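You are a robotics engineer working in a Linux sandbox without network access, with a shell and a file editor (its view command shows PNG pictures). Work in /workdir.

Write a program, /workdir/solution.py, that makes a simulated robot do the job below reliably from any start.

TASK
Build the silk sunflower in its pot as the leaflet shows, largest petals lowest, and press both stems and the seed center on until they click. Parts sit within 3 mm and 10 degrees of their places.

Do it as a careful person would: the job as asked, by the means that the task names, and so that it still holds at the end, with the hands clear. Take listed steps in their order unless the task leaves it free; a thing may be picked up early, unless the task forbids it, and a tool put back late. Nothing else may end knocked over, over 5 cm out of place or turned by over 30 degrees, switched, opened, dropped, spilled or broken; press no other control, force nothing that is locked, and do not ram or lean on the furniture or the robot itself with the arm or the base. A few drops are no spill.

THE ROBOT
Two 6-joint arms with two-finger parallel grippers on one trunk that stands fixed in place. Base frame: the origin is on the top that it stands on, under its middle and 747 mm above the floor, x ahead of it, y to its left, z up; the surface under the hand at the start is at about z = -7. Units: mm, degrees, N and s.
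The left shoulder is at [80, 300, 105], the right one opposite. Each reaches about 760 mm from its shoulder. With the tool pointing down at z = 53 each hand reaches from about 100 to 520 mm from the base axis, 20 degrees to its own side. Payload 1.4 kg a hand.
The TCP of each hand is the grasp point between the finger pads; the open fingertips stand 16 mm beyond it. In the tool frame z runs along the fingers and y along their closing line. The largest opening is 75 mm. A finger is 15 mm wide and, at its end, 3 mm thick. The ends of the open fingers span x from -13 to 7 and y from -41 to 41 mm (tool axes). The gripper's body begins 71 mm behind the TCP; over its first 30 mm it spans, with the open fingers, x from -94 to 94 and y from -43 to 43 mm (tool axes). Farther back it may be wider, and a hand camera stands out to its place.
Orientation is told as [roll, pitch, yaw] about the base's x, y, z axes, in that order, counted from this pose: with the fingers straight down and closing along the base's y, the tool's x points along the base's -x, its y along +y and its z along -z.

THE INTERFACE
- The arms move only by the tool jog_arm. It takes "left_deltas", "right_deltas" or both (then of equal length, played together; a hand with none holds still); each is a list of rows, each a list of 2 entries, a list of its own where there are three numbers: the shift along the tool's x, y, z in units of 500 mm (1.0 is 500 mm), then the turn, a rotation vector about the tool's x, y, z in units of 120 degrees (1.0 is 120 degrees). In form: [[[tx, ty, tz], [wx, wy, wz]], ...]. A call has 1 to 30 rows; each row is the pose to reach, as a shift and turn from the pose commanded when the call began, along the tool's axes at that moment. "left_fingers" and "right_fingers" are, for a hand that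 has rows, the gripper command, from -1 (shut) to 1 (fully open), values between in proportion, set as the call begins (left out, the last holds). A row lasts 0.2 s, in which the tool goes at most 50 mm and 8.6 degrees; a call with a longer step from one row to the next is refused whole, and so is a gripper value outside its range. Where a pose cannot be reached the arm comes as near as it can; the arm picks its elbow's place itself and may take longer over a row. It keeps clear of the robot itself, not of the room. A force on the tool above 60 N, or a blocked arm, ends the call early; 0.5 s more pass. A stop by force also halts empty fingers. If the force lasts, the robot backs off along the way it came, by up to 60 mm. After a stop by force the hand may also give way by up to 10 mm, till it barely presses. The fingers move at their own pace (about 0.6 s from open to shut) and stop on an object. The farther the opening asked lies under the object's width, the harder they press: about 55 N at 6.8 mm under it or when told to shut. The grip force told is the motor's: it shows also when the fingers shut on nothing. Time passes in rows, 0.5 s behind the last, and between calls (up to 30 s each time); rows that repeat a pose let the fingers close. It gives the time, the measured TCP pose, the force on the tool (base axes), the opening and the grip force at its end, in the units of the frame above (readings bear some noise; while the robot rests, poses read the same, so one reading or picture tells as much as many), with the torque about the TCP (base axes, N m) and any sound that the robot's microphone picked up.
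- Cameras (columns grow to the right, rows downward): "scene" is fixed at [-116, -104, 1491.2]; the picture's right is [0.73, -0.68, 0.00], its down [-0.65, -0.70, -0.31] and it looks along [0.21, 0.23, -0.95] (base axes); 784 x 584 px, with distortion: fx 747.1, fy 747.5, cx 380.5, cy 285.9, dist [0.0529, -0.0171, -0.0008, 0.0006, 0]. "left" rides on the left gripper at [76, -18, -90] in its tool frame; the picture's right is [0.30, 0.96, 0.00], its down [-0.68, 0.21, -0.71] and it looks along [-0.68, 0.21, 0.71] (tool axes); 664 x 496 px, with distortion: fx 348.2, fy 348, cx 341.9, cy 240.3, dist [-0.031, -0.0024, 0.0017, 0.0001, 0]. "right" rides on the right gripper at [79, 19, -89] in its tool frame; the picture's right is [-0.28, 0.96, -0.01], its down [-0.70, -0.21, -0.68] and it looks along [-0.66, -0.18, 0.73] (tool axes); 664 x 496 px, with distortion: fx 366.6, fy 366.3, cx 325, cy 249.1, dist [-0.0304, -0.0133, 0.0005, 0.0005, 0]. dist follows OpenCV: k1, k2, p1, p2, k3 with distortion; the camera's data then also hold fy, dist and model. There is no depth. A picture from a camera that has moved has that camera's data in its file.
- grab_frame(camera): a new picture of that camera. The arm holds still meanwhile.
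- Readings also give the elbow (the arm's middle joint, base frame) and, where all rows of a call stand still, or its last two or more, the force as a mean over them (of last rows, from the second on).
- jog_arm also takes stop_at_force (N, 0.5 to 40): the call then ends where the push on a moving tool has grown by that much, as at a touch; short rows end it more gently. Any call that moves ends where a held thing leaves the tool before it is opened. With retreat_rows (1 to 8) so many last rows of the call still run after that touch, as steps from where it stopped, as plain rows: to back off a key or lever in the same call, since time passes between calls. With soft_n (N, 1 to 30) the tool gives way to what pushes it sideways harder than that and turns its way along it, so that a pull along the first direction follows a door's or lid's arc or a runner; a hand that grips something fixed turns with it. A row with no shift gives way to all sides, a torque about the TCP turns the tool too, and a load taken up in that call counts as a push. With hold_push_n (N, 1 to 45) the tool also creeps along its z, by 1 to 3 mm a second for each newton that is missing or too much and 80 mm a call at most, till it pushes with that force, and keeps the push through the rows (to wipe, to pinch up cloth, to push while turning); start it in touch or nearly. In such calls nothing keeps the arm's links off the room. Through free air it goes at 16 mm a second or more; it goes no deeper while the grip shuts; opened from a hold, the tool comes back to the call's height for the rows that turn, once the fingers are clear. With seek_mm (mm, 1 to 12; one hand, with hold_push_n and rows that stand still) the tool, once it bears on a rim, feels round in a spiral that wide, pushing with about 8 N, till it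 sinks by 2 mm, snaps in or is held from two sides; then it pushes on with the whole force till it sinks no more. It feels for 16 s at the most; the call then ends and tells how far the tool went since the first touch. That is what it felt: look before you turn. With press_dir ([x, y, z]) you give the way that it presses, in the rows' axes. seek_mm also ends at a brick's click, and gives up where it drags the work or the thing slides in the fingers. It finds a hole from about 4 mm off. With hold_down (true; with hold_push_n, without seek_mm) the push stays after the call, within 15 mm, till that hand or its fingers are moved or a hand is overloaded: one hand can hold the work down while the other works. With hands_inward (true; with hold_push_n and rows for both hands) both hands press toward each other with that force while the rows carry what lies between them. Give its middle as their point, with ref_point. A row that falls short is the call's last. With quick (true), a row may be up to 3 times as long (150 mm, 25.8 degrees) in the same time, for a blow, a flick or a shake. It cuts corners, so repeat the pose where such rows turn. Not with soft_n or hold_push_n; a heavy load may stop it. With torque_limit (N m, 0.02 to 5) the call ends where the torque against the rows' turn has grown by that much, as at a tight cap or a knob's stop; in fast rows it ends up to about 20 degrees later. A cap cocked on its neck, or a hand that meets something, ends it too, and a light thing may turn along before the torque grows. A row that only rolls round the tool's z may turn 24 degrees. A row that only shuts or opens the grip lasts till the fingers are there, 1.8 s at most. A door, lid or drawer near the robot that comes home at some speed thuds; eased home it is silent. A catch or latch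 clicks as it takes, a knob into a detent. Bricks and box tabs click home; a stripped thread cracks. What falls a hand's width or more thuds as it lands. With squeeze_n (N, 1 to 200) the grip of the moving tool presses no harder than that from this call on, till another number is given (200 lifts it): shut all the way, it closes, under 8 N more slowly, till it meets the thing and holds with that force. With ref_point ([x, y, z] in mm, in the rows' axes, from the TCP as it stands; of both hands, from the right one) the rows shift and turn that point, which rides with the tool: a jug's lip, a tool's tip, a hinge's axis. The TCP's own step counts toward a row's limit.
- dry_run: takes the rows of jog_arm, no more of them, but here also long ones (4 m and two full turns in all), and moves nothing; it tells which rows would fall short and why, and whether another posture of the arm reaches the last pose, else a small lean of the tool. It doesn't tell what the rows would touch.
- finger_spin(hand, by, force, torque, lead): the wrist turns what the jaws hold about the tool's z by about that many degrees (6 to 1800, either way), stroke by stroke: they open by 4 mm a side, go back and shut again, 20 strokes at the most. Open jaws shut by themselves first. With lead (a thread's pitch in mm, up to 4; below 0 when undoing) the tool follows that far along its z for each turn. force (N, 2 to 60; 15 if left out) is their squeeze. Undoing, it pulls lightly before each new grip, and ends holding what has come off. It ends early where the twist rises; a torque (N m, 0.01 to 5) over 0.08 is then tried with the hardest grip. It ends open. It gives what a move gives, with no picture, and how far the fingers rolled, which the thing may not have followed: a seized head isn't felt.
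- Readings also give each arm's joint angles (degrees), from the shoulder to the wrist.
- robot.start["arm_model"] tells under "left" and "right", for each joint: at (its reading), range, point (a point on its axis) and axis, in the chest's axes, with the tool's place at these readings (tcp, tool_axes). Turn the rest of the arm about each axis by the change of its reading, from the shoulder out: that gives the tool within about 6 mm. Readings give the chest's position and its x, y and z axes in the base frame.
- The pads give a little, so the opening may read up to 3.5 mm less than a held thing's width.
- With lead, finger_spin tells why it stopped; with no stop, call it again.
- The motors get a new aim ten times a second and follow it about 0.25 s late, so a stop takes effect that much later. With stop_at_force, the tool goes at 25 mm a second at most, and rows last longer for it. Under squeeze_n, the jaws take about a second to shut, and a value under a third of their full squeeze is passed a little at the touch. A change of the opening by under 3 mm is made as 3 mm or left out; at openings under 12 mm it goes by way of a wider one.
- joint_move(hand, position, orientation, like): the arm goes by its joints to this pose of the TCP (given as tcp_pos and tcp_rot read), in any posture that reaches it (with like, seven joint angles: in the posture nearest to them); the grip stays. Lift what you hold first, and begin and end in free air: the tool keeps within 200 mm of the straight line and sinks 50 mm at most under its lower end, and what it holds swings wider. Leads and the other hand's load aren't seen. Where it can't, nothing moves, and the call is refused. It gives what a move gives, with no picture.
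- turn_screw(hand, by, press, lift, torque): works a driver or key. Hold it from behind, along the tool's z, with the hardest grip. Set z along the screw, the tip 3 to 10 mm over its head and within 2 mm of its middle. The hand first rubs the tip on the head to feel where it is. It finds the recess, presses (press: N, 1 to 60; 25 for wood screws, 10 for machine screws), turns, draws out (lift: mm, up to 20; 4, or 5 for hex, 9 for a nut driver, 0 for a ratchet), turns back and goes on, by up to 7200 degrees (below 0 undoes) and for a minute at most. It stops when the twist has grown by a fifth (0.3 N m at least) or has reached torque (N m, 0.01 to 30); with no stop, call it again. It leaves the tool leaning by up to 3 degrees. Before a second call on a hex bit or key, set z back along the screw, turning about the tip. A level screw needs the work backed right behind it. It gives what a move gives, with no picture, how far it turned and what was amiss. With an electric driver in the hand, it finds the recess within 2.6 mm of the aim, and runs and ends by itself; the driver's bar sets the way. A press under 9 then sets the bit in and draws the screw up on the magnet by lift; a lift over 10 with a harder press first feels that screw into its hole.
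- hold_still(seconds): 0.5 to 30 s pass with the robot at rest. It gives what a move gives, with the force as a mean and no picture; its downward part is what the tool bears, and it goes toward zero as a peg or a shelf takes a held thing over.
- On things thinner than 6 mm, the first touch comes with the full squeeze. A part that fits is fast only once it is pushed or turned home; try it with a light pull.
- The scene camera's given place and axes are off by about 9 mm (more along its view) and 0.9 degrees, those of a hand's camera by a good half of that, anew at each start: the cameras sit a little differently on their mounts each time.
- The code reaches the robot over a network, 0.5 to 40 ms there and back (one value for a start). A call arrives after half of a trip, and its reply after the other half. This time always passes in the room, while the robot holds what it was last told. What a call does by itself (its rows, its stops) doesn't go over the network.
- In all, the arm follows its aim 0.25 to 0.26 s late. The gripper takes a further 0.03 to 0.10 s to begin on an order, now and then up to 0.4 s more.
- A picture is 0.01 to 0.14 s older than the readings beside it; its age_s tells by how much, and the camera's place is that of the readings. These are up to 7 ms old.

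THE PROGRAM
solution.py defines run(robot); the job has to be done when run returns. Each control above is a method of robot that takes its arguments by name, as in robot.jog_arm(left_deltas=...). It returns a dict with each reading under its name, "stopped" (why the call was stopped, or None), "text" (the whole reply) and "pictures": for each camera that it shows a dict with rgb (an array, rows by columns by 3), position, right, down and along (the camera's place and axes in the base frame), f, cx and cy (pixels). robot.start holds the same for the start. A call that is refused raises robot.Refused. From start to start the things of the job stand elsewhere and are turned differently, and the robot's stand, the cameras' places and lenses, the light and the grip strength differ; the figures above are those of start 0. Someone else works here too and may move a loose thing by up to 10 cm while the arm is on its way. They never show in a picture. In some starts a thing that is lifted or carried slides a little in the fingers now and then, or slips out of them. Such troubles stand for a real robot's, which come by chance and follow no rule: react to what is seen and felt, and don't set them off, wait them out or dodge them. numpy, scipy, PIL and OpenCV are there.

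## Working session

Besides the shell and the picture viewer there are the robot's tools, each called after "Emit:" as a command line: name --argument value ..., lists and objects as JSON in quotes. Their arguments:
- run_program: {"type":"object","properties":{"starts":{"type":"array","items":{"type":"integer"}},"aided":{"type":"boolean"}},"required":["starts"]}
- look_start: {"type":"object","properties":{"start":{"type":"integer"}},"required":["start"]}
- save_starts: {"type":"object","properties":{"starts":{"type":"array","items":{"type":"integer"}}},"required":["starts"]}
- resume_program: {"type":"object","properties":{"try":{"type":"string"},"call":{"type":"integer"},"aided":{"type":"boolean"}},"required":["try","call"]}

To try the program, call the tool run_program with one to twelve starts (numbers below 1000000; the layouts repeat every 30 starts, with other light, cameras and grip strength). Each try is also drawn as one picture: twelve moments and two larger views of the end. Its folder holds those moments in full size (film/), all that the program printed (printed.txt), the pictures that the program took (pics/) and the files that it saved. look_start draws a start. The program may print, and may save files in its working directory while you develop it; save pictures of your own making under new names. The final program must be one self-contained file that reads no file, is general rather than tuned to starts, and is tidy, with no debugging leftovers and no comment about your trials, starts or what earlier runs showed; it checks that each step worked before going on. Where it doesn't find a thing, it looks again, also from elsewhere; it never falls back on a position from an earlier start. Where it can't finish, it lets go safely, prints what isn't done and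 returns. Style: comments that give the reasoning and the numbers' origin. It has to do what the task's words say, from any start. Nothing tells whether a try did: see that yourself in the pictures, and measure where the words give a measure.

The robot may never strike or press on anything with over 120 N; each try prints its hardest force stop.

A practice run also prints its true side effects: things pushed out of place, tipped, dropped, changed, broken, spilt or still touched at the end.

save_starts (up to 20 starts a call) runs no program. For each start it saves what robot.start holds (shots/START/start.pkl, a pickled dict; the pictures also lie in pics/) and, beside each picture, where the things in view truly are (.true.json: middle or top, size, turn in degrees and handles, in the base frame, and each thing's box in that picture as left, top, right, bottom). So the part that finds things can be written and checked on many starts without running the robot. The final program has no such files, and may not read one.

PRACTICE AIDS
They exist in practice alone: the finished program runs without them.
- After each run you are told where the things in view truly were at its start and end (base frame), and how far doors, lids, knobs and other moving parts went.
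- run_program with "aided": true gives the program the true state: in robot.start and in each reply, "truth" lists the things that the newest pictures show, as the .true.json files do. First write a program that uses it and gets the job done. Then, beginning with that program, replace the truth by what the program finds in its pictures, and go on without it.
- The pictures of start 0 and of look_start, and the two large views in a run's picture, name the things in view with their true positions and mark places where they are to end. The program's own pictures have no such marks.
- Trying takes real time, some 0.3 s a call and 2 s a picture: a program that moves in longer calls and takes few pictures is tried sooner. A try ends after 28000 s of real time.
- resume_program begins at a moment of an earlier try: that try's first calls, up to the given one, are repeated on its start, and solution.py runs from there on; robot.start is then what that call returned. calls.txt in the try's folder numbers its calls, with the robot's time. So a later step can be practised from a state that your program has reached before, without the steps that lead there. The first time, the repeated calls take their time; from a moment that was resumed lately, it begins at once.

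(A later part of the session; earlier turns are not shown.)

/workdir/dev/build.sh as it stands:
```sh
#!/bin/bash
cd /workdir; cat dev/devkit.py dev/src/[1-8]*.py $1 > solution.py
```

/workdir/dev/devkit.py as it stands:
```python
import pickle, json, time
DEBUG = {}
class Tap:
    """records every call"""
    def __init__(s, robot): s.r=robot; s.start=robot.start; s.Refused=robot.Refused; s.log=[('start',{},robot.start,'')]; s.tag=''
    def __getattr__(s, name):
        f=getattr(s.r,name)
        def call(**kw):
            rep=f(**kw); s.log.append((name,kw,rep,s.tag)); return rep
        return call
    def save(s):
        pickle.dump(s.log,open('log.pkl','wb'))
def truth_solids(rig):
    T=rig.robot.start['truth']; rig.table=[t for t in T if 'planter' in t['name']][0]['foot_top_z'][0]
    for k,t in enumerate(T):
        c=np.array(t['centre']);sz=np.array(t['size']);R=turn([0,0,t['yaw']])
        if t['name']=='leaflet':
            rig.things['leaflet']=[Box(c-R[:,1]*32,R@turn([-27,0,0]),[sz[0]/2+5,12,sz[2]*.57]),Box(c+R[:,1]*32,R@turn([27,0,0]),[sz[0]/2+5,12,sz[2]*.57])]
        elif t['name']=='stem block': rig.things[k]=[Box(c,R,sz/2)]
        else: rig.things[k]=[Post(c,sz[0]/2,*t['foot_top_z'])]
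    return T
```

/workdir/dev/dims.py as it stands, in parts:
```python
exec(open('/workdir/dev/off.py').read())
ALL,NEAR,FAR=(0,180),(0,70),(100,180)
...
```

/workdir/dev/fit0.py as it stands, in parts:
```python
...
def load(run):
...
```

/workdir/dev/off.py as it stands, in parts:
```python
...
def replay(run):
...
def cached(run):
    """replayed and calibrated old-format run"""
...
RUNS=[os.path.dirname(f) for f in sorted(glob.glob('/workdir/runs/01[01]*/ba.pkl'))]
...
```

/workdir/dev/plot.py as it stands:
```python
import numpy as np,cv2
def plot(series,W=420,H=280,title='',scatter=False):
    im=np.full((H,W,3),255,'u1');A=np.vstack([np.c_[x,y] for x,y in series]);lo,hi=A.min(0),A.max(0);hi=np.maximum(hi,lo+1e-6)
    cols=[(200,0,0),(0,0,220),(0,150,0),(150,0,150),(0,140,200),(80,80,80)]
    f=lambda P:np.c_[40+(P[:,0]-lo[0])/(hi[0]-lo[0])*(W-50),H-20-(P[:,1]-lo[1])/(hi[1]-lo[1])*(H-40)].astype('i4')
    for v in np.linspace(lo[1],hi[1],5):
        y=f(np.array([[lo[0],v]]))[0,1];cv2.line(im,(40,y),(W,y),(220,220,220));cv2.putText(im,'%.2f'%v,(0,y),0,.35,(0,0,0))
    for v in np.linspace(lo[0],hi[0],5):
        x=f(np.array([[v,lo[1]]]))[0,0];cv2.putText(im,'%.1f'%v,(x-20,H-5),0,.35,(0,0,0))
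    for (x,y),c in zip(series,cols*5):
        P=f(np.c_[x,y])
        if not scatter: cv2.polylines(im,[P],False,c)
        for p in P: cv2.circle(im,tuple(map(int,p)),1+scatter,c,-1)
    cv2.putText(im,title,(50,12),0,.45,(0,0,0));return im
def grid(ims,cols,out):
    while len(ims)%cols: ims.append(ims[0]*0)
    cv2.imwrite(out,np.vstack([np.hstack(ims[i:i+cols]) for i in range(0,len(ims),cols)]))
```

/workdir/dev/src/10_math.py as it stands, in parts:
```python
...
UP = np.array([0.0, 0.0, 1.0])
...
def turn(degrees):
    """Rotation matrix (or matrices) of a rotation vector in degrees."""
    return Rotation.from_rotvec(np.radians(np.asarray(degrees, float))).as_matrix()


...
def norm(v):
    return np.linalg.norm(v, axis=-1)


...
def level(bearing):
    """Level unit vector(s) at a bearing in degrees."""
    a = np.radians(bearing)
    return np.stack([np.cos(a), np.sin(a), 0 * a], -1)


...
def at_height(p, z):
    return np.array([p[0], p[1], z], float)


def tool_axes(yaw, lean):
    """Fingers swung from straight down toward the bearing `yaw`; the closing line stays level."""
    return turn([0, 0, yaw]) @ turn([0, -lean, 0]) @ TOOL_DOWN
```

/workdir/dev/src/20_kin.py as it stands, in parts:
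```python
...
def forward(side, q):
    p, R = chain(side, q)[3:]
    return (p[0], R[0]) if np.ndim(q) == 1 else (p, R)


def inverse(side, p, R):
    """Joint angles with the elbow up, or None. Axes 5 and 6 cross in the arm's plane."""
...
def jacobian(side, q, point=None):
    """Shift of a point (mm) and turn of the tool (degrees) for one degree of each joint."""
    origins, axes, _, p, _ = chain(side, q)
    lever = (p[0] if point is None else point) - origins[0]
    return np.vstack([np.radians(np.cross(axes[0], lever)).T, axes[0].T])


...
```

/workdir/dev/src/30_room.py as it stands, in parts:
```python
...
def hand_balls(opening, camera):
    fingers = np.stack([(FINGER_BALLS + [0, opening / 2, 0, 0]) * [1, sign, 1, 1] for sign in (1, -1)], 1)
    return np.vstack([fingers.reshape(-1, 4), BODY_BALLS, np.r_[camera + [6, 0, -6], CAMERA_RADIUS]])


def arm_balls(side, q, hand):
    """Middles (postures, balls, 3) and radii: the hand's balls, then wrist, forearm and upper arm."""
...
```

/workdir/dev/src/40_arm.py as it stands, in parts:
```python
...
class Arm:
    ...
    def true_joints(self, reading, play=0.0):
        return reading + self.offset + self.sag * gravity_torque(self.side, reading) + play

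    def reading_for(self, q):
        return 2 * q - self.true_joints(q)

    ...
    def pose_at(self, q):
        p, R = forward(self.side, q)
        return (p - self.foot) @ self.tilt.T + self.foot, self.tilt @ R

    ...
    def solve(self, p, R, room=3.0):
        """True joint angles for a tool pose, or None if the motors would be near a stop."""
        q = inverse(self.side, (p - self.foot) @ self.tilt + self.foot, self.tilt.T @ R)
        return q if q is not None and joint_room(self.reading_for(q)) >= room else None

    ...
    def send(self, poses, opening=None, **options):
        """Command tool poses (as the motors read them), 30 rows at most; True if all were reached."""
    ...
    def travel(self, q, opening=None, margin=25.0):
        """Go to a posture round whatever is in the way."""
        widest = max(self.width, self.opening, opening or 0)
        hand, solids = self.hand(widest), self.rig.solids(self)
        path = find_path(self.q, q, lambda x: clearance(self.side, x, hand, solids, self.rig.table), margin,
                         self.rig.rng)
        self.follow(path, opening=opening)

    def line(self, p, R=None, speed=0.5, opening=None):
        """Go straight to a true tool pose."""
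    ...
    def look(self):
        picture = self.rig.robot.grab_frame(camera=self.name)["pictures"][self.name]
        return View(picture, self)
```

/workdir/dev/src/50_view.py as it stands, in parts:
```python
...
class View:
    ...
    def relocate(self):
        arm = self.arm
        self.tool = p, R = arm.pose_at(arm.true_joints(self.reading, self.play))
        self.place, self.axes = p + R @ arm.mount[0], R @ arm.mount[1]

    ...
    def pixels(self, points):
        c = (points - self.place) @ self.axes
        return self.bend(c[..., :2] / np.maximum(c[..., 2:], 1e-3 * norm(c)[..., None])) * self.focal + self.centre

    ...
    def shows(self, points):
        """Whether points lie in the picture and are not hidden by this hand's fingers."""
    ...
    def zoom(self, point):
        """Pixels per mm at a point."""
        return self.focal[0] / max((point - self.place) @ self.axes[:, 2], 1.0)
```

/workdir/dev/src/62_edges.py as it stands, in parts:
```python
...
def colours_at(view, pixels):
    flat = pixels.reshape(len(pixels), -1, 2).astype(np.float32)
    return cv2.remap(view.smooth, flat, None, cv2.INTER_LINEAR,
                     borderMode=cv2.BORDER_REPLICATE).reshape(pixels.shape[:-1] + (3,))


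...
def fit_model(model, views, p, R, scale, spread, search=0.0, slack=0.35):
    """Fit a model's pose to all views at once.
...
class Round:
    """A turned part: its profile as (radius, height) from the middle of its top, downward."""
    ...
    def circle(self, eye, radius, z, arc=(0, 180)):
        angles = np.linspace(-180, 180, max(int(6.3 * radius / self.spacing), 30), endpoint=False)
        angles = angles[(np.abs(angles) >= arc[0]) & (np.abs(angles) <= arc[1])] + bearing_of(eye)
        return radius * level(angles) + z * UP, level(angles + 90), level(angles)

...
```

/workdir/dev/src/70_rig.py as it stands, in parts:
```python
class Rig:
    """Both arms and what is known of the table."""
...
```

View /workdir/viz/a.png

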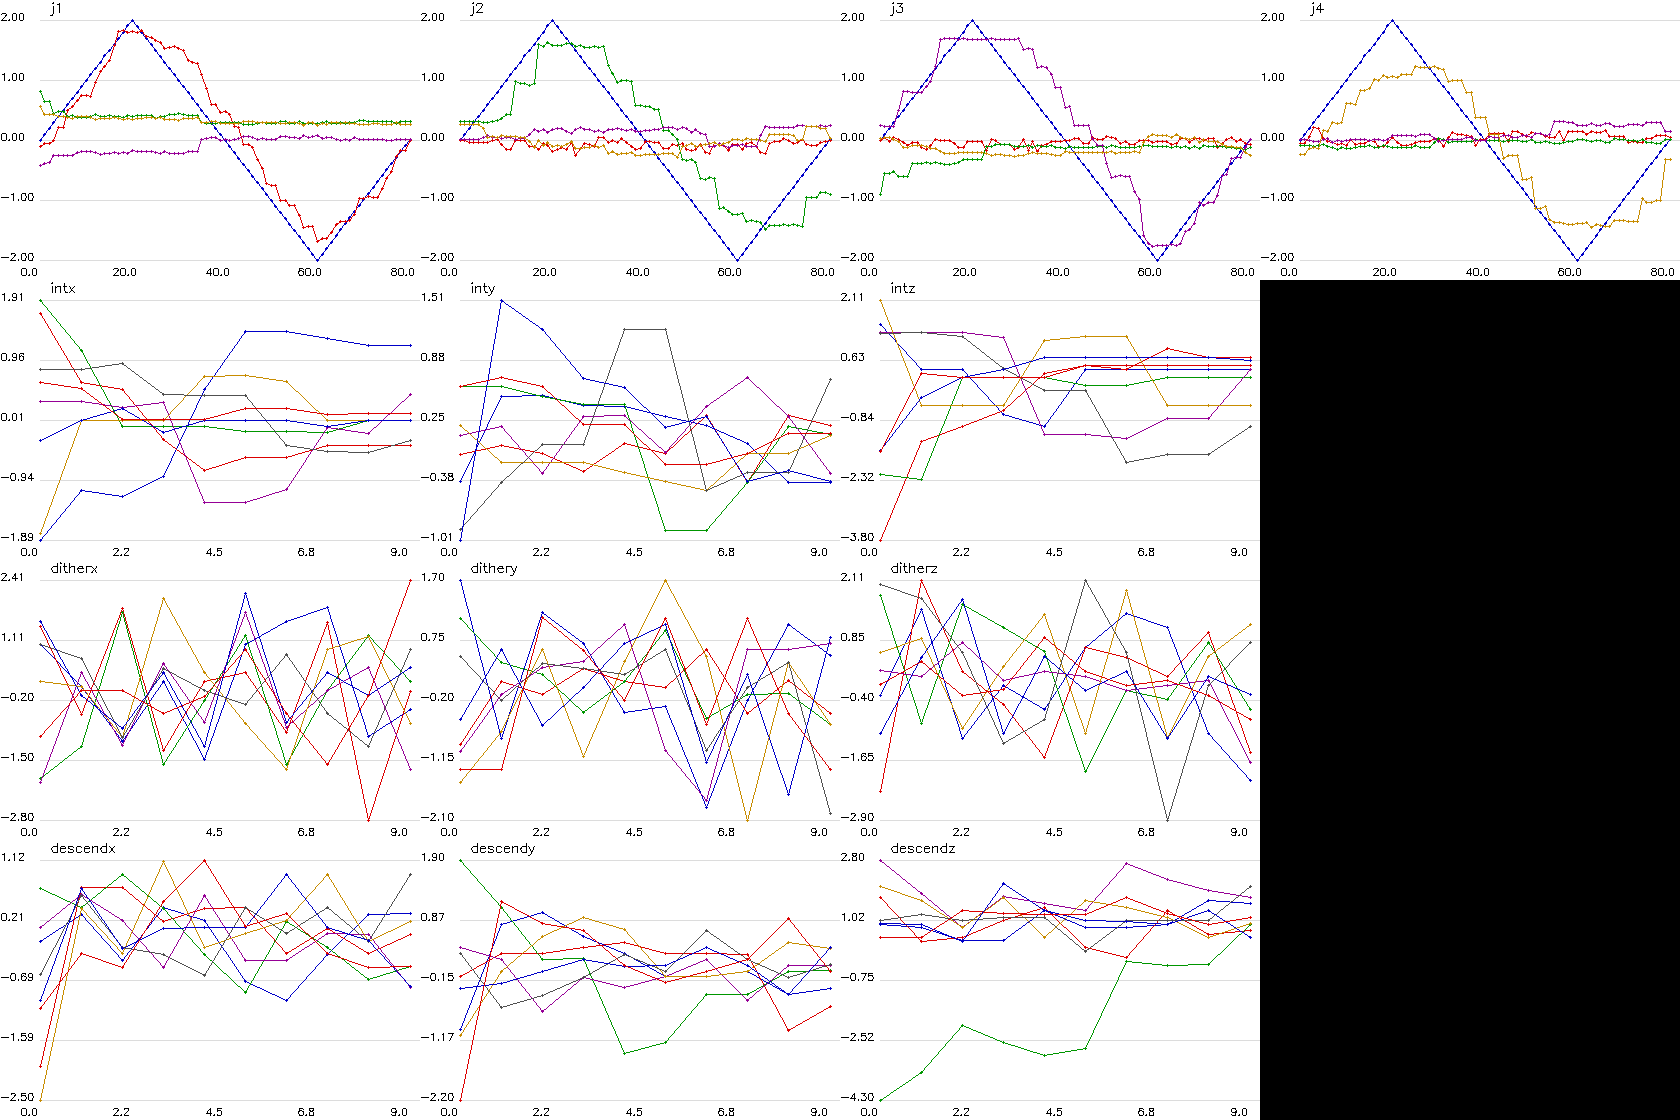

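```bash
cd /workdir && cat > dev/e4.py <<'E'
def run(robot):
    robot=Tap(robot); rig=Rig(robot); T=truth_solids(rig)
    try:
        l,r=rig.arms
        r.travel(r.solve(np.array([250,-170,230.]),tool_axes(80,42)))
        for yaw,lean,p,op in ((-10,20,[330,110,200],75),(60,20,[260,200,200],30),(-80,25,[270,60,200],30),(-10,45,[330,110,230],30)):
            l.travel(l.solve(np.array(p,float),tool_axes(yaw,lean)),op);robot.tag=('hand',l.q,l.pose,l.width);r.look()
    finally: robot.save()
E
dev/build.sh dev/e4.py
```

```text
(no output)
```

Emit:
run_program --starts '[14]' --aided true

```text
start 14: the program crashed; ended at 6 s after 3 calls; force stops 0; side effects: none; picture: runs/013_start14/film.png
truly, at the start (base frame, mm): weighted cream planter middle [264.0, 260.0, 29.0], turned -133.0 degrees; red bow collar middle [219.0, -198.0, 2.0], turned -118.0 degrees; silk leaf middle [169.0, -16.0, 2.0], turned 73.0 degrees; silk leaf middle [377.0, 19.0, 2.0], turned 14.0 degrees; green calyx middle [571.0, 564.0, -1.0], turned 137.0 degrees; large petal ring middle [367.0, 440.0, 0.0], turned -98.0 degrees; middle petal ring middle [111.0, 465.0, 1.0], turned 98.0 degrees; small petal ring middle [306.0, 816.0, 0.0], turned 19.0 degrees; long lower stem middle [365.0, 128.0, 49.0], turned -169.0 degrees; thick upper stem middle [433.0, 132.0, 46.0], turned -166.0 degrees; brown seed center middle [220.0, 112.0, 5.0], turned -156.0 degrees; stem block middle [399.0, 130.0, 12.0], turned -86.0 degrees; leaflet middle [592.0, 75.0, 126.0], turned -95.0 degrees
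truly, at the end (base frame, mm): weighted cream planter middle [264.0, 260.0, 29.0], turned -133.0 degrees; silk leaf middle [169.0, -16.0, 2.0], turned 73.0 degrees; silk leaf middle [377.0, 19.0, 2.0], turned 14.0 degrees; green calyx middle [571.0, 564.0, -1.0], turned 137.0 degrees; large petal ring middle [367.0, 440.0, 0.0], turned -98.0 degrees; middle petal ring middle [111.0, 465.0, 1.0], turned 98.0 degrees; small petal ring middle [306.0, 816.0, 0.0], turned 19.0 degrees; long lower stem middle [365.0, 128.0, 49.0], turned -169.0 degrees; thick upper stem middle [433.0, 132.0, 46.0], turned -166.0 degrees; brown seed center middle [220.0, 112.0, 5.0], turned -156.0 degrees; stem block middle [399.0, 130.0, 12.0], turned -86.0 degrees; leaflet middle [592.0, 75.0, 126.0], turned -95.0 degrees
Traceback (most recent call last):
  File "solution.py", line 872, in run
    l.travel(l.solve(np.array(p,float),tool_axes(yaw,lean)),op);robot.tag=('hand',l.q,l.pose,l.width);r.look()
    ~~~~~~~~^^^^^^^^^^^^^^^^^^^^^^^^^^^^^^^^^^^^^^^^^^^^^^^^^^^
  File "solution.py", line 413, in travel
    path = find_path(self.q, q, lambda x: clearance(self.side, x, hand, solids, self.rig.table), margin,
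  File "solution.py", line 246, in find_path
    ends = np.array([start, goal])
ValueError: setting an array element with a sequence. The requested array has an inhomogeneous shape after 1 dimensions. The detected shape was (2,) + inhomogeneous part.
```

```bash
cd /workdir && cat > dev/e4.py <<'E'
def run(robot):
    robot=Tap(robot); rig=Rig(robot); T=truth_solids(rig)
    try:
        l,r=rig.arms
        r.travel(r.solve(np.array([250,-170,230.]),tool_axes(80,42)))
        for yaw,lean,p,op in ((-10,25,[380,110,190],75),(20,25,[330,110,190],30),(-80,25,[270,40,200],30),(-110,30,[240,40,200],30),(-10,45,[380,110,230],30)):
            q=l.solve(np.array(p,float),tool_axes(yaw,lean))
            if q is None: print('no',yaw);continue
            l.travel(q,op);robot.tag=('hand',l.q,l.pose,l.width);r.look()
    finally: robot.save()
E
dev/build.sh dev/e4.py
```

```text
(no output)
```

Emit:
run_program --starts '[14]' --aided true

```text
start 14: the program ran to its end; ended at 19 s after 11 calls; force stops 0; side effects: none; picture: runs/014_start14/film.png
truly, at the start (base frame, mm): weighted cream planter middle [264.0, 260.0, 29.0], turned -133.0 degrees; red bow collar middle [219.0, -198.0, 2.0], turned -118.0 degrees; silk leaf middle [169.0, -16.0, 2.0], turned 73.0 degrees; silk leaf middle [377.0, 19.0, 2.0], turned 14.0 degrees; green calyx middle [571.0, 564.0, -1.0], turned 137.0 degrees; large petal ring middle [367.0, 440.0, 0.0], turned -98.0 degrees; middle petal ring middle [111.0, 465.0, 1.0], turned 98.0 degrees; small petal ring middle [306.0, 816.0, 0.0], turned 19.0 degrees; long lower stem middle [365.0, 128.0, 49.0], turned -169.0 degrees; thick upper stem middle [433.0, 132.0, 46.0], turned -166.0 degrees; brown seed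 center middle [220.0, 112.0, 5.0], turned -156.0 degrees; stem block middle [399.0, 130.0, 12.0], turned -86.0 degrees; leaflet middle [592.0, 75.0, 126.0], turned -95.0 degrees
truly, at the end (base frame, mm): weighted cream planter middle [264.0, 260.0, 29.0], turned -133.0 degrees; silk leaf middle [169.0, -16.0, 2.0], turned 73.0 degrees; silk leaf middle [377.0, 19.0, 2.0], turned 14.0 degrees; green calyx middle [571.0, 564.0, -1.0], turned 137.0 degrees; large petal ring middle [367.0, 440.0, 0.0], turned -98.0 degrees; middle petal ring middle [111.0, 465.0, 1.0], turned 98.0 degrees; small petal ring middle [306.0, 816.0, 0.0], turned 19.0 degrees; long lower stem middle [365.0, 128.0, 49.0], turned -169.0 degrees; thick upper stem middle [433.0, 132.0, 46.0], turned -166.0 degrees; brown seed center middle [220.0, 112.0, 5.0], turned -156.0 degrees; stem block middle [399.0, 130.0, 12.0], turned -86.0 degrees; leaflet middle [592.0, 75.0, 126.0], turned -95.0 degrees
```

```bash
cd /workdir && cat > dev/t.py <<'E'
exec(open('/workdir/dev/off.py').read())
rig,V,log=replay('runs/014_start14');ims=[];ims2=[]
for v in V:
    _,q,(p,R),w=v.tag;l=rig.arms[0];m,r=arm_balls(1.,q,hand_balls(w,l.mount[0]));c=v.pixels(p+R@[10,0,-80]);k=2.
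    M=np.array([[-k,0,240+k*c[0]],[0,-k,240+k*c[1]]]);im=cv2.warpAffine(v.rgb[...,::-1],M,(480,480),flags=cv2.INTER_CUBIC);im=(255*(im/255.)**.6).astype('u1');ims.append(im.copy())
    for a,b in zip(m[0],r):
        x=M@np.r_[v.pixels(a),1];cv2.circle(im,(int(x[0]),int(x[1])),int(b*v.zoom(a)*k),(0,255,255))
    x=M@np.r_[v.pixels(p+R@l.mount[0]),1];cv2.circle(im,(int(x[0]),int(x[1])),3,(0,0,255),-1);ims2.append(im)
grid(ims+ims2,len(ims),'viz/a.png')
E
python3 dev/t.py
```

```text
(no output)
```

View /workdir/viz/a.png

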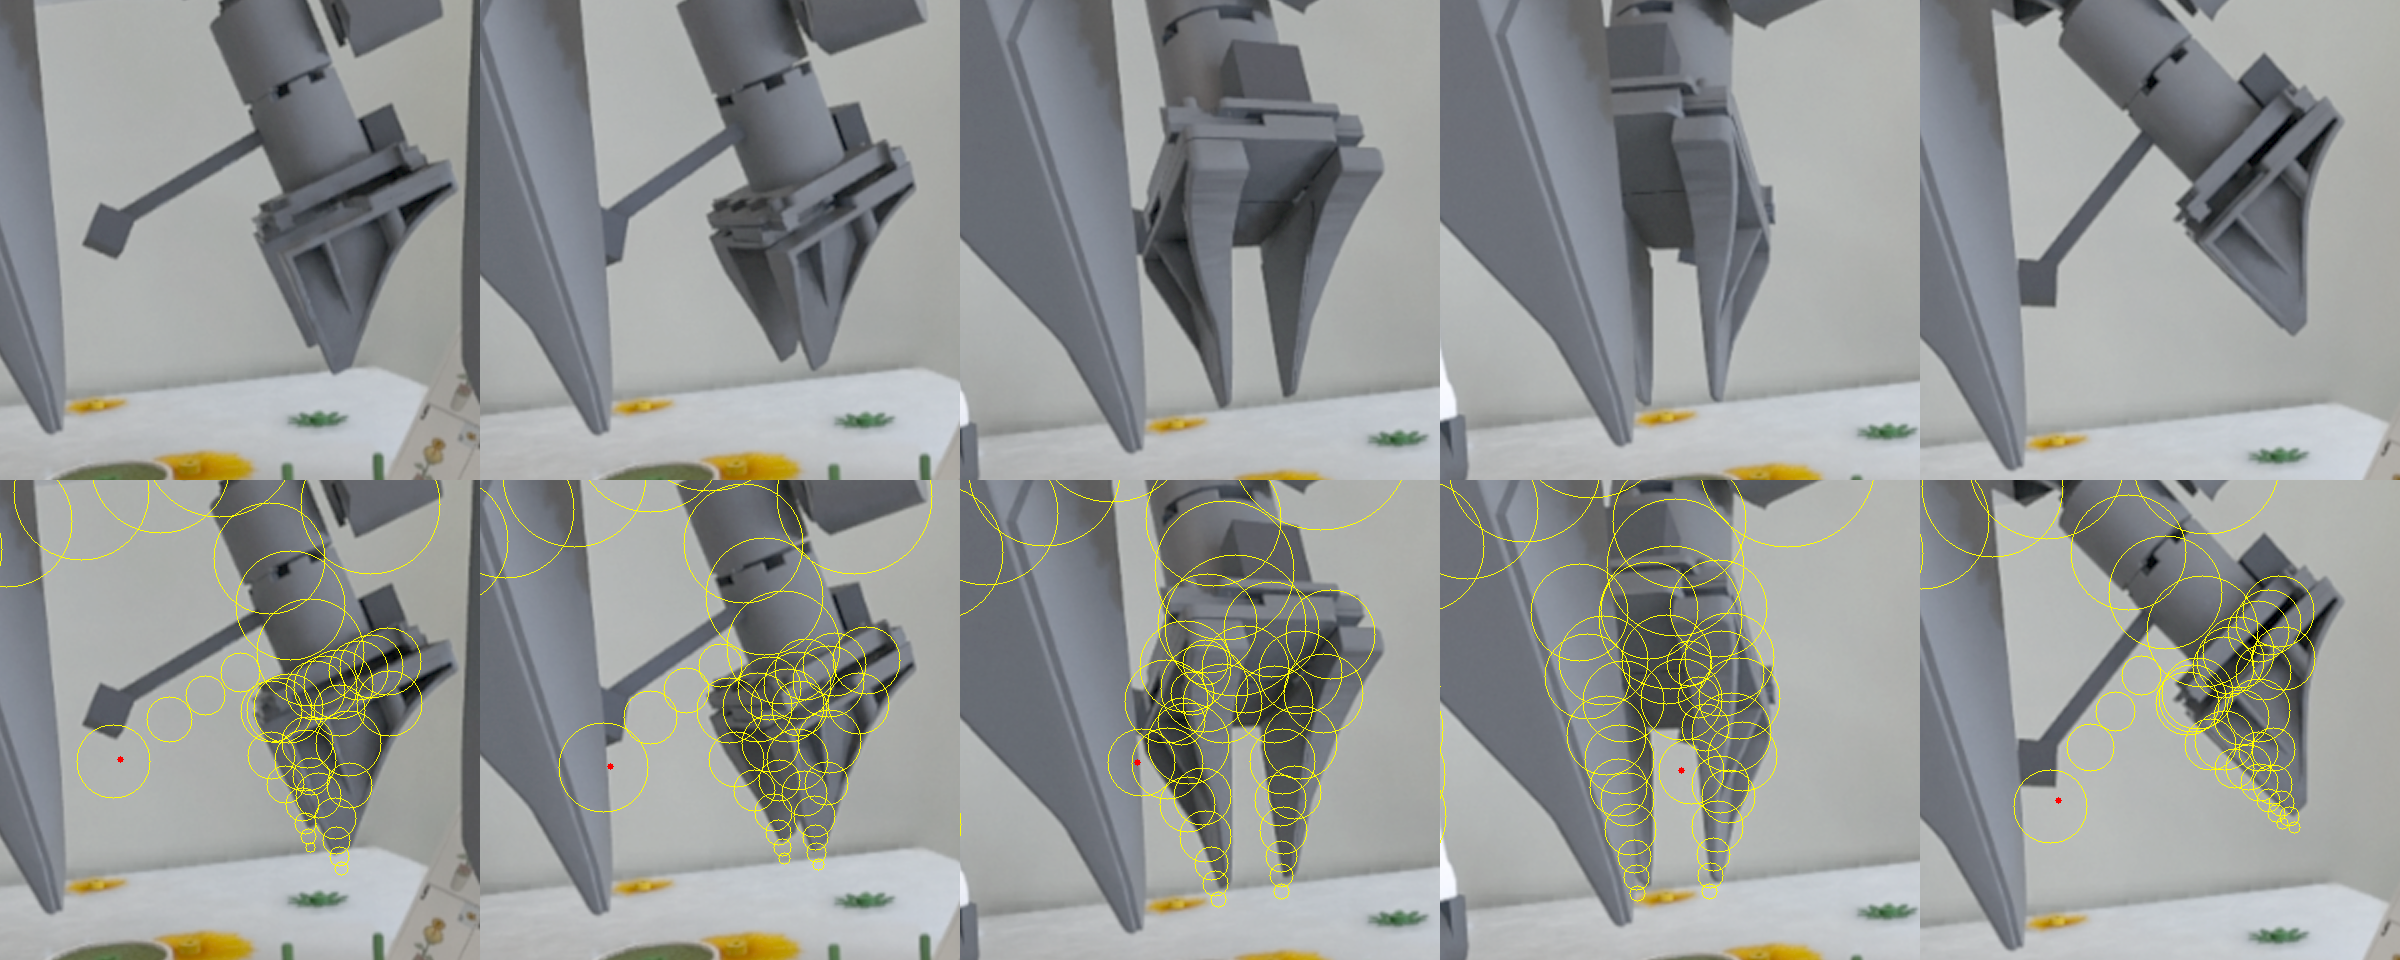

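```bash
cd /workdir && cat > dev/t.py <<'E'
exec(open('/workdir/dev/off.py').read())
rig,V,log=replay('runs/014_start14');ims=[];ims2=[]
st=pickle.load(open('runs/011_start14/cal.pkl','rb'))
l=rig.arms[0];Q=[l.reading_for(v.tag[1]) for v in V]
for a,x in zip(rig.arms,st[0]): a.offset,a.tilt,a.sag,a.mount=x
print(l.mount[0],l.told_mount[0],l.mount[1][:,2])
for i in (0,2,4):
    v=V[i];v.relocate();q=l.true_joints(Q[i]);p,R=l.pose_at(q);k=3.
    if i!=2:
        x,z=np.meshgrid(np.arange(-130*k,130*k)/k,np.arange(-230*k,30*k)/k);P=np.stack([x,0*x+(l.mount[0][1] if i==0 else 15),z],-1)
    else:
        x,z=np.meshgrid(np.arange(-130*k,130*k)/k,np.arange(-230*k,30*k)/k);P=np.stack([0*x-90,x,z],-1)
    px=v.pixels(p+P@R.T).astype('f4');im=cv2.remap(v.rgb[...,::-1],px[...,0],px[...,1],cv2.INTER_CUBIC);im=(255*(im/255.)**.6).astype('u1')
    for xx in range(-120,130,20):
        for zz in range(-220,30,20): cv2.circle(im,(int((xx+130)*k),int((zz+230)*k)),4 if xx==zz==0 else 1,(0,0,255),-1)
    for m,c in ((l.mount[0],(0,255,0)),(l.told_mount[0],(255,0,0))): cv2.circle(im,(int((m[0]+130)*k),int((m[2]+230)*k)),4,c,-1)
    ims.append(im);print(R.T@(v.place-p))
grid(ims,3,'viz/a.png')
E
python3 dev/t.py
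```

```text
[ 73.9  -12.73 -77.59] [ 82.95 -15.01 -90.23] [-0.69  0.19  0.7 ]
[  41.17 -421.81 -102.76]
[-310.29 -111.09   70.46]
[  23.09 -417.49  -87.3 ]
```

View /workdir/viz/a.png

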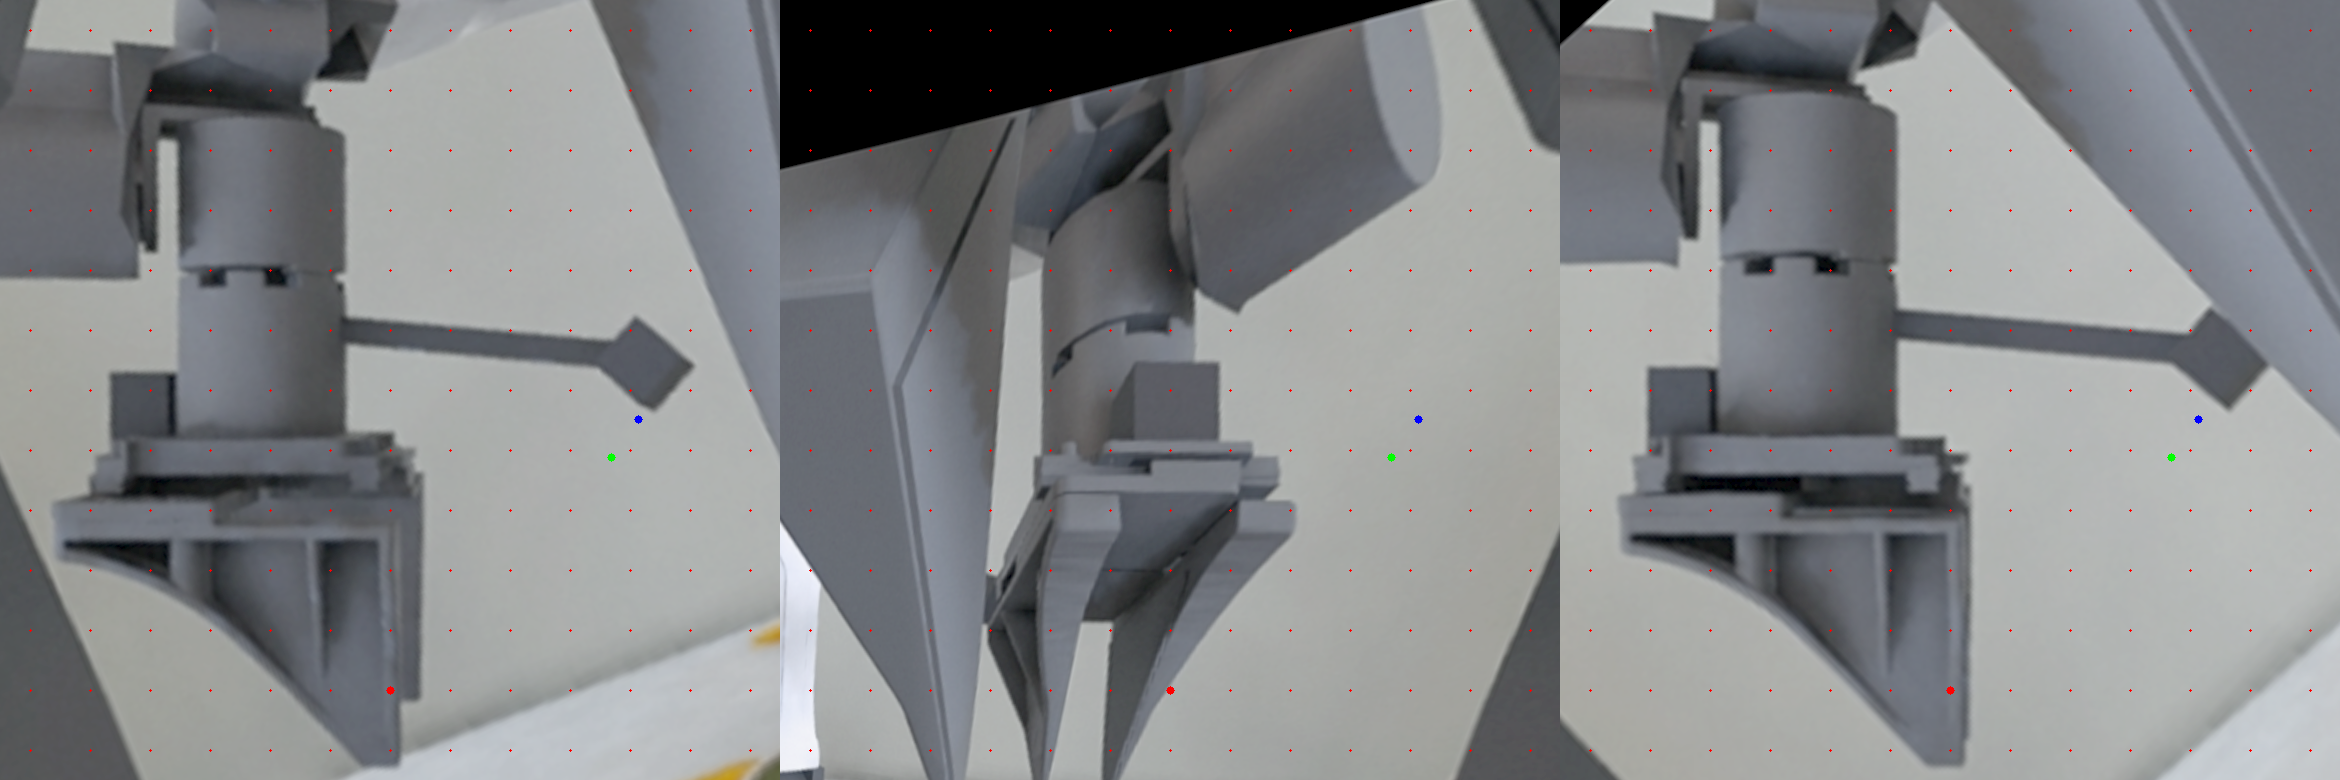

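```bash
cd /workdir && cat > dev/t.py <<'E'
exec(open('/workdir/dev/off.py').read())
ALL=(0,180);M={'bow':Round([(11.3,0),(11.3,-15.2)],red,[(6.15,0,dark,ALL)],spacing=.7),'silk leaf':Round([(11.4,0),(11.4,-15.2)],green,[(6.15,0,dark,ALL)],spacing=.7)}
X,Y,Z=np.meshgrid(np.arange(-50,100,1.),np.arange(-50,50,1.),np.arange(-17,3,1.),indexing='ij');P=np.stack([X,Y,Z],-1).reshape(-1,3)
acc={k:[0,0] for k in M}
for r in RUNS:
    rig,V,T=cached(r);s=T[0]['size'][0]/100
    for t in T:
        for nm in M:
            if nm in t['name']:
                c=at_height(t['centre'],t['foot_top_z'][1]+2);c=c-(40*s*level(t['yaw']) if nm!='bow' else 15.5*s*level(t['yaw']-90))
                vs=[v for v in V if v.arm and v.tag==t['name'] and norm(v.place-c)<260 and v.shows(c[None])[0]]
                if len(vs)<2: continue
                f=fit_model(M[nm],vs,c,np.eye(3),s,[9,9,5,.3,.3,0,0],20)
                if f.share<.45: continue
                W=f.p+s*P@turn([0,0,t['yaw']]).T
                for v in V:
                    if v.arm and norm(v.place-c)<330 and v.shows(c[None])[0]:
                        sh=v.shows(W);col=colours_at(v,v.pixels(W).reshape(150,-1,2)).reshape(-1,3);m=(M[nm].tint(col)>.25)&sh;acc[nm][0]+=m;acc[nm][1]+=sh
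ims=[]
for nm,(a,b) in acc.items():
    G=(a/np.maximum(b,1)).reshape(X.shape);up=lambda A:cv2.resize((A**3*255).astype('u1'),None,fx=5,fy=5,interpolation=0)
    im=cv2.cvtColor(np.vstack([up(G.max(2).T[::-1]),up(G.max(1).T[::-1]),up(np.pad(G.max(0).T[::-1],((0,0),(0,50))))]),8)
    for x in range(0,150,10):
        for y in range(0,140,10): cv2.circle(im,(x*5+2,y*5-3),3 if (x,y)==(50,50) else 1,(0,0,255),-1)
    ims.append(im)
grid(ims,2,'viz/a.png')
E
python3 dev/t.py
```

```text
(no output)
```

View /workdir/viz/a.png

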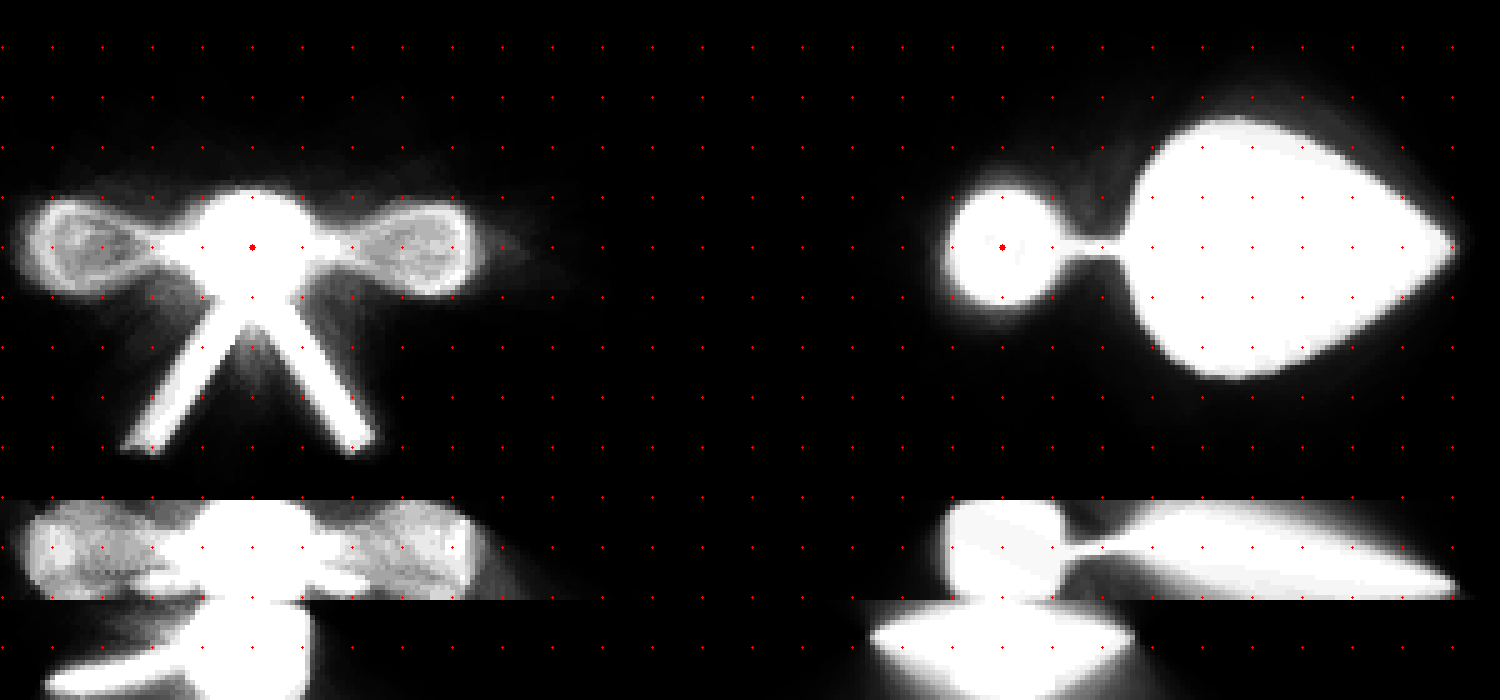

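```bash
cd /workdir && cat > dev/e5.py <<'E'
def run(robot):
    robot=Tap(robot); rig=Rig(robot); T=truth_solids(rig); L=[]
    try:
        a=rig.arms[1];P=np.array([330,-420,40.]);R=tool_axes(-20,30)
        a.travel(a.solve(P+40*UP,R),0,15);a.line(P);a.line(P-30*UP,speed=.1)
        q0=a.reading.copy();J=jacobian(a.side,q0,forward(a.side,q0)[0]+R[:,2]*15)[:3]*np.degrees(1)/1000
        K=np.radians([80,80,80,20,20,20.])
        for F in [[0,0,f] for f in (3,6,10,15,20,25,30,35)]+[[0,4,30],[0,-4,30],[0,0,30],[0,0,20],[0,0,10],[0,0,0]]:
            q=q0-J.T@np.array(F)/K;c=inverse(a.side,*a.command)
            ok=a.send([forward(a.side,c+(q-c)*s) for s in (.25,.5,.75,1,1,1,1)]);rep=robot.log[-1][2]
            tau=jacobian(a.side,a.reading).T@np.r_[a.force*np.degrees(1)/1000,rep['right_ft_torque']]
            print(F,ok,rep['stopped'],a.force,'lag',(q-a.reading).round(2),'tau',tau.round(2),'p',rep['right_tcp_pos'],rep['right_tcp_rot']);L.append(np.r_[q-a.reading,tau])
        print(rep['text'])
        L=np.array(L);print('K Nm/rad',[np.degrees(np.polyfit(L[:,j],L[:,6+j],1)[0]).round(1) for j in range(6)])
        a.line(P);a.line(P-25*UP,speed=.1)
        for f in (10,25):
            a.send([a.command]*20,hold_push_n=f,press_dir=list(a.command[1].T@-UP));rep=robot.log[-1][2];print(rep['text'])
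        a.send([a.command]*3);print(robot.log[-1][2]['text'])
    finally: robot.save()
E
dev/build.sh dev/e5.py
```

```text
(no output)
```

Emit:
run_program --starts '[14]' --aided true

```text
start 14: the program ran to its end; ended at 49 s after 22 calls; force stops 0; side effects: none; picture: runs/015_start14/film.png
truly, at the start (base frame, mm): weighted cream planter middle [264.0, 260.0, 29.0], turned -133.0 degrees; red bow collar middle [219.0, -198.0, 2.0], turned -118.0 degrees; silk leaf middle [169.0, -16.0, 2.0], turned 73.0 degrees; silk leaf middle [377.0, 19.0, 2.0], turned 14.0 degrees; green calyx middle [571.0, 564.0, -1.0], turned 137.0 degrees; large petal ring middle [367.0, 440.0, 0.0], turned -98.0 degrees; middle petal ring middle [111.0, 465.0, 1.0], turned 98.0 degrees; small petal ring middle [306.0, 816.0, 0.0], turned 19.0 degrees; long lower stem middle [365.0, 128.0, 49.0], turned -169.0 degrees; thick upper stem middle [433.0, 132.0, 46.0], turned -166.0 degrees; brown seed center middle [220.0, 112.0, 5.0], turned -156.0 degrees; stem block middle [399.0, 130.0, 12.0], turned -86.0 degrees; leaflet middle [592.0, 75.0, 126.0], turned -95.0 degrees
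truly, at the end (base frame, mm): weighted cream planter middle [264.0, 260.0, 29.0], turned -133.0 degrees; red bow collar middle [219.0, -198.0, 2.0], turned -118.0 degrees; silk leaf middle [169.0, -16.0, 2.0], turned 73.0 degrees; silk leaf middle [377.0, 19.0, 2.0], turned 14.0 degrees; green calyx middle [571.0, 564.0, -1.0], turned 137.0 degrees; large petal ring middle [367.0, 440.0, 0.0], turned -98.0 degrees; middle petal ring middle [111.0, 465.0, 1.0], turned 98.0 degrees; small petal ring middle [306.0, 816.0, 0.0], turned 19.0 degrees; long lower stem middle [365.0, 128.0, 49.0], turned -169.0 degrees; thick upper stem middle [433.0, 132.0, 46.0], turned -166.0 degrees; brown seed center middle [220.0, 112.0, 5.0], turned -156.0 degrees; stem block middle [399.0, 130.0, 12.0], turned -86.0 degrees; leaflet middle [592.0, 75.0, 126.0], turned -95.0 degrees
oat64(-11.0), np.float64(-12.7)]
t: 43.0
left_tcp_pos: [398.0, 294.8, 115.2]
left_tcp_rot: [-0.6, 0.4, 0.1]
left_force: [-0.1, 1.0, 0.1]
left_mean force: [0.03, -0.23, 0.02]
left_ft_torque: [0.0, 0.01, 0.0]
left_gripper_width: 74.9
left_grasp_force: 0.0
left_joint angles: [0.5, 25.0, 0.0, 76.3, 79.1, 89.4, 0.7]
left_elbow: [191.9, 298.9, 344.1]
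right_tcp_pos: [345.2, -432.6, -40.0]
right_tcp_rot: [-3.2, -31.1, -19.2]
right_force: [0.1, -1.0, 11.2]
right_mean force: [-0.21, -1.0, 5.49]
right_ft_torque: [0.62, 1.34, 0.06]
right_gripper_width: 0.0
right_grasp_force: 37.1
right_joint angles: [-24.0, 6.5, 0.0, 142.5, -0.3, 90.8, -4.1]
right_elbow: [104.8, -320.0, 366.9]
right joints allow a turn about the tool's z of: [130.0, -120.0]
chest position: [0.0, -0.2, 104.9]
chest axes: [[1.0, 0.0, 0.0001], [0.0, 1.0, -0.0001], [-0.0001, 0.0001, 1.0]]
t: 47.5
left_tcp_pos: [398.0, 294.8, 115.2]
left_tcp_rot: [-0.6, 0.4, 0.1]
left_force: [0.5, -0.7, 0.0]
left_mean force: [-0.11, 0.0, 0.01]
left_ft_torque: [0.01, 0.03, 0.03]
left_gripper_width: 74.9
left_grasp_force: 0.1
left_joint angles: [0.5, 25.0, 0.0, 76.3, 79.1, 89.4, 0.7]
left_elbow: [191.9, 298.9, 344.1]
right_tcp_pos: [345.2, -432.6, -41.2]
right_tcp_rot: [-3.2, -31.0, -19.2]
right_force: [-3.5, -1.1, 27.2]
right_mean force: [-3.24, -0.94, 26.17]
right_ft_torque: [1.52, 2.23, 0.17]
right_gripper_width: 0.0
right_grasp_force: 37.3
right_joint angles: [-24.0, 6.7, 0.0, 142.6, -0.5, 90.7, -4.1]
right_elbow: [107.2, -321.0, 366.8]
right joints allow a turn about the tool's z of: [130.0, -120.0]
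chest position: [0.0, -0.2, 104.9]
chest axes: [[1.0, 0.0, 0.0002], [0.0, 1.0, -0.0003], [-0.0002, 0.0003, 1.0]]
t: 48.6
left_tcp_pos: [398.0, 294.8, 115.2]
left_tcp_rot: [-0.6, 0.4, 0.1]
left_force: [-0.9, 0.1, 0.5]
left_mean force: [0.04, -0.14, -0.23]
left_ft_torque: [-0.02, 0.0, -0.04]
left_gripper_width: 74.9
left_grasp_force: 0.0
left_joint angles: [0.5, 25.0, 0.0, 76.3, 79.1, 89.4, 0.7]
left_elbow: [191.9, 298.9, 344.1]
right_tcp_pos: [345.2, -432.6, -41.2]
right_tcp_rot: [-3.2, -31.0, -19.2]
right_force: [-4.7, -0.9, 27.0]
right_mean force: [-3.92, -1.36, 26.62]
right_ft_torque: [1.5, 2.18, 0.16]
right_gripper_width: 0.0
right_grasp_force: 36.8
right_joint angles: [-24.0, 6.7, 0.0, 142.6, -0.5, 90.7, -4.1]
right_elbow: [107.2, -321.0, 366.8]
right joints allow a turn about the tool's z of: [130.0, -120.0]
chest position: [0.0, -0.2, 104.9]
chest axes: [[1.0, 0.0, 0.0002], [0.0, 1.0, -0.0003], [-0.0002, 0.0003, 1.0]]
```

```bash
cd /workdir && head -16 runs/015_start14/printed.txt | cut -c1-260
```

```text
[0, 0, 3] True None [ 0.3 -0.1  0.9] lag [-0.12  0.32  0.24  0.41 -0.08  0.02] tau [ 0.04 -0.28 -0.38 -0.14 -0.07 -0.  ] p [330.4, -419.3, 6.9] [-0.8, -29.1, -19.8]
[0, 0, 6] True None [0.1 0.1 0.9] lag [-0.02  0.19  0.26  0.58 -0.03  0.02] tau [ 0.06 -0.27 -0.3  -0.1  -0.06  0.  ] p [323.1, -416.5, -0.6] [-0.6, -27.1, -20.0]
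[0, 0, 10] True None [ 0.4 -0.3  1.3] lag [0.1  0.41 0.11 0.72 0.04 0.11] tau [-0.05 -0.41 -0.56 -0.21  0.05  0.  ] p [312.3, -412.2, -9.4] [-0.4, -24.6, -20.1]
[0, 0, 15] True None [ 1.  -0.7  3.4] lag [ 0.03  0.73  0.81  1.94 -0.56  0.29] tau [-0.04 -0.89 -1.24 -0.36 -0.03 -0.  ] p [307.6, -411.8, -14.5] [-1.0, -23.4, -19.9]
[0, 0, 20] True None [ 2.  -3.6  4.3] lag [ 0.43  1.17  1.33  3.45 -1.12  0.6 ] tau [-0.61 -1.35 -2.25 -0.88  0.32 -0.11] p [302.1, -413.5, -19.5] [-1.6, -22.4, -20.0]
[0, 0, 25] True None [ 1.5 -3.7  6.1] lag [ 0.48  1.65  1.95  4.79 -2.31  0.6 ] tau [-0.68 -1.68 -2.47 -0.8   0.29 -0.09] p [296.6, -415.1, -23.8] [-2.7, -21.3, -20.1]
[0, 0, 30] True None [ 0.9 -5.1  8.7] lag [ 0.83  1.84  2.62  5.97 -3.3   0.85] tau [-1.06 -2.2  -2.99 -0.81  0.55 -0.16] p [289.7, -417.1, -29.1] [-3.7, -19.8, -20.2]
[0, 0, 35] True None [ 2.1 -8.2 12. ] lag [ 0.84  2.36  3.43  7.54 -4.18  0.97] tau [-1.61 -3.11 -4.5  -1.3   0.78 -0.21] p [286.6, -418.7, -32.1] [-4.6, -19.2, -20.1]
[0, 4, 30] True None [ 3.3 -3.   4.9] lag [ 0.34  1.16  1.96  5.08 -2.18  0.69] tau [-0.29 -1.64 -2.76 -1.12  0.08 -0.02] p [286.2, -419.8, -32.0] [-4.5, -19.2, -20.2]
[0, -4, 30] True None [  0.2 -10.4   7.2] lag [ 1.73  1.35  2.76  7.24 -5.89  1.53] tau [-2.28 -2.14 -3.34 -1.2   1.15 -0.34] p [285.9, -418.2, -32.6] [-4.4, -19.0, -20.1]
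[0, 0, 30] True None [ 2.2 -7.4  7. ] lag [ 0.95  1.32  2.28  6.22 -4.18  1.12] tau [-1.42 -2.04 -3.38 -1.19  0.84 -0.23] p [285.9, -419.0, -32.3] [-4.6, -19.1, -20.1]
[0, 0, 20] True None [ 2.2 -5.6 -0.7] lag [ 0.9  -0.43  0.34  3.51 -3.86  0.92] tau [-1.03 -0.2  -1.35 -0.8   0.66 -0.19] p [288.4, -418.6, -30.1] [-4.3, -19.6, -20.2]
[0, 0, 10] True None [-0.6 -2.6 -3.2] lag [ 0.2  -0.62 -0.96  0.55 -1.64  0.43] tau [-0.65  0.73  0.62  0.04  0.44 -0.16] p [300.9, -413.2, -18.9] [-2.0, -22.2, -19.9]
[0, 0, 0] True None [-0.2 -0.5 -1.1] lag [ 0.14 -0.57 -0.87 -0.28 -0.49  0.2 ] tau [-0.17  0.34  0.35  0.12  0.14 -0.04] p [326.7, -420.5, 3.5] [-1.2, -28.4, -19.9]
t: 34.0
left_tcp_pos: [398.0, 294.8, 115.2]
```

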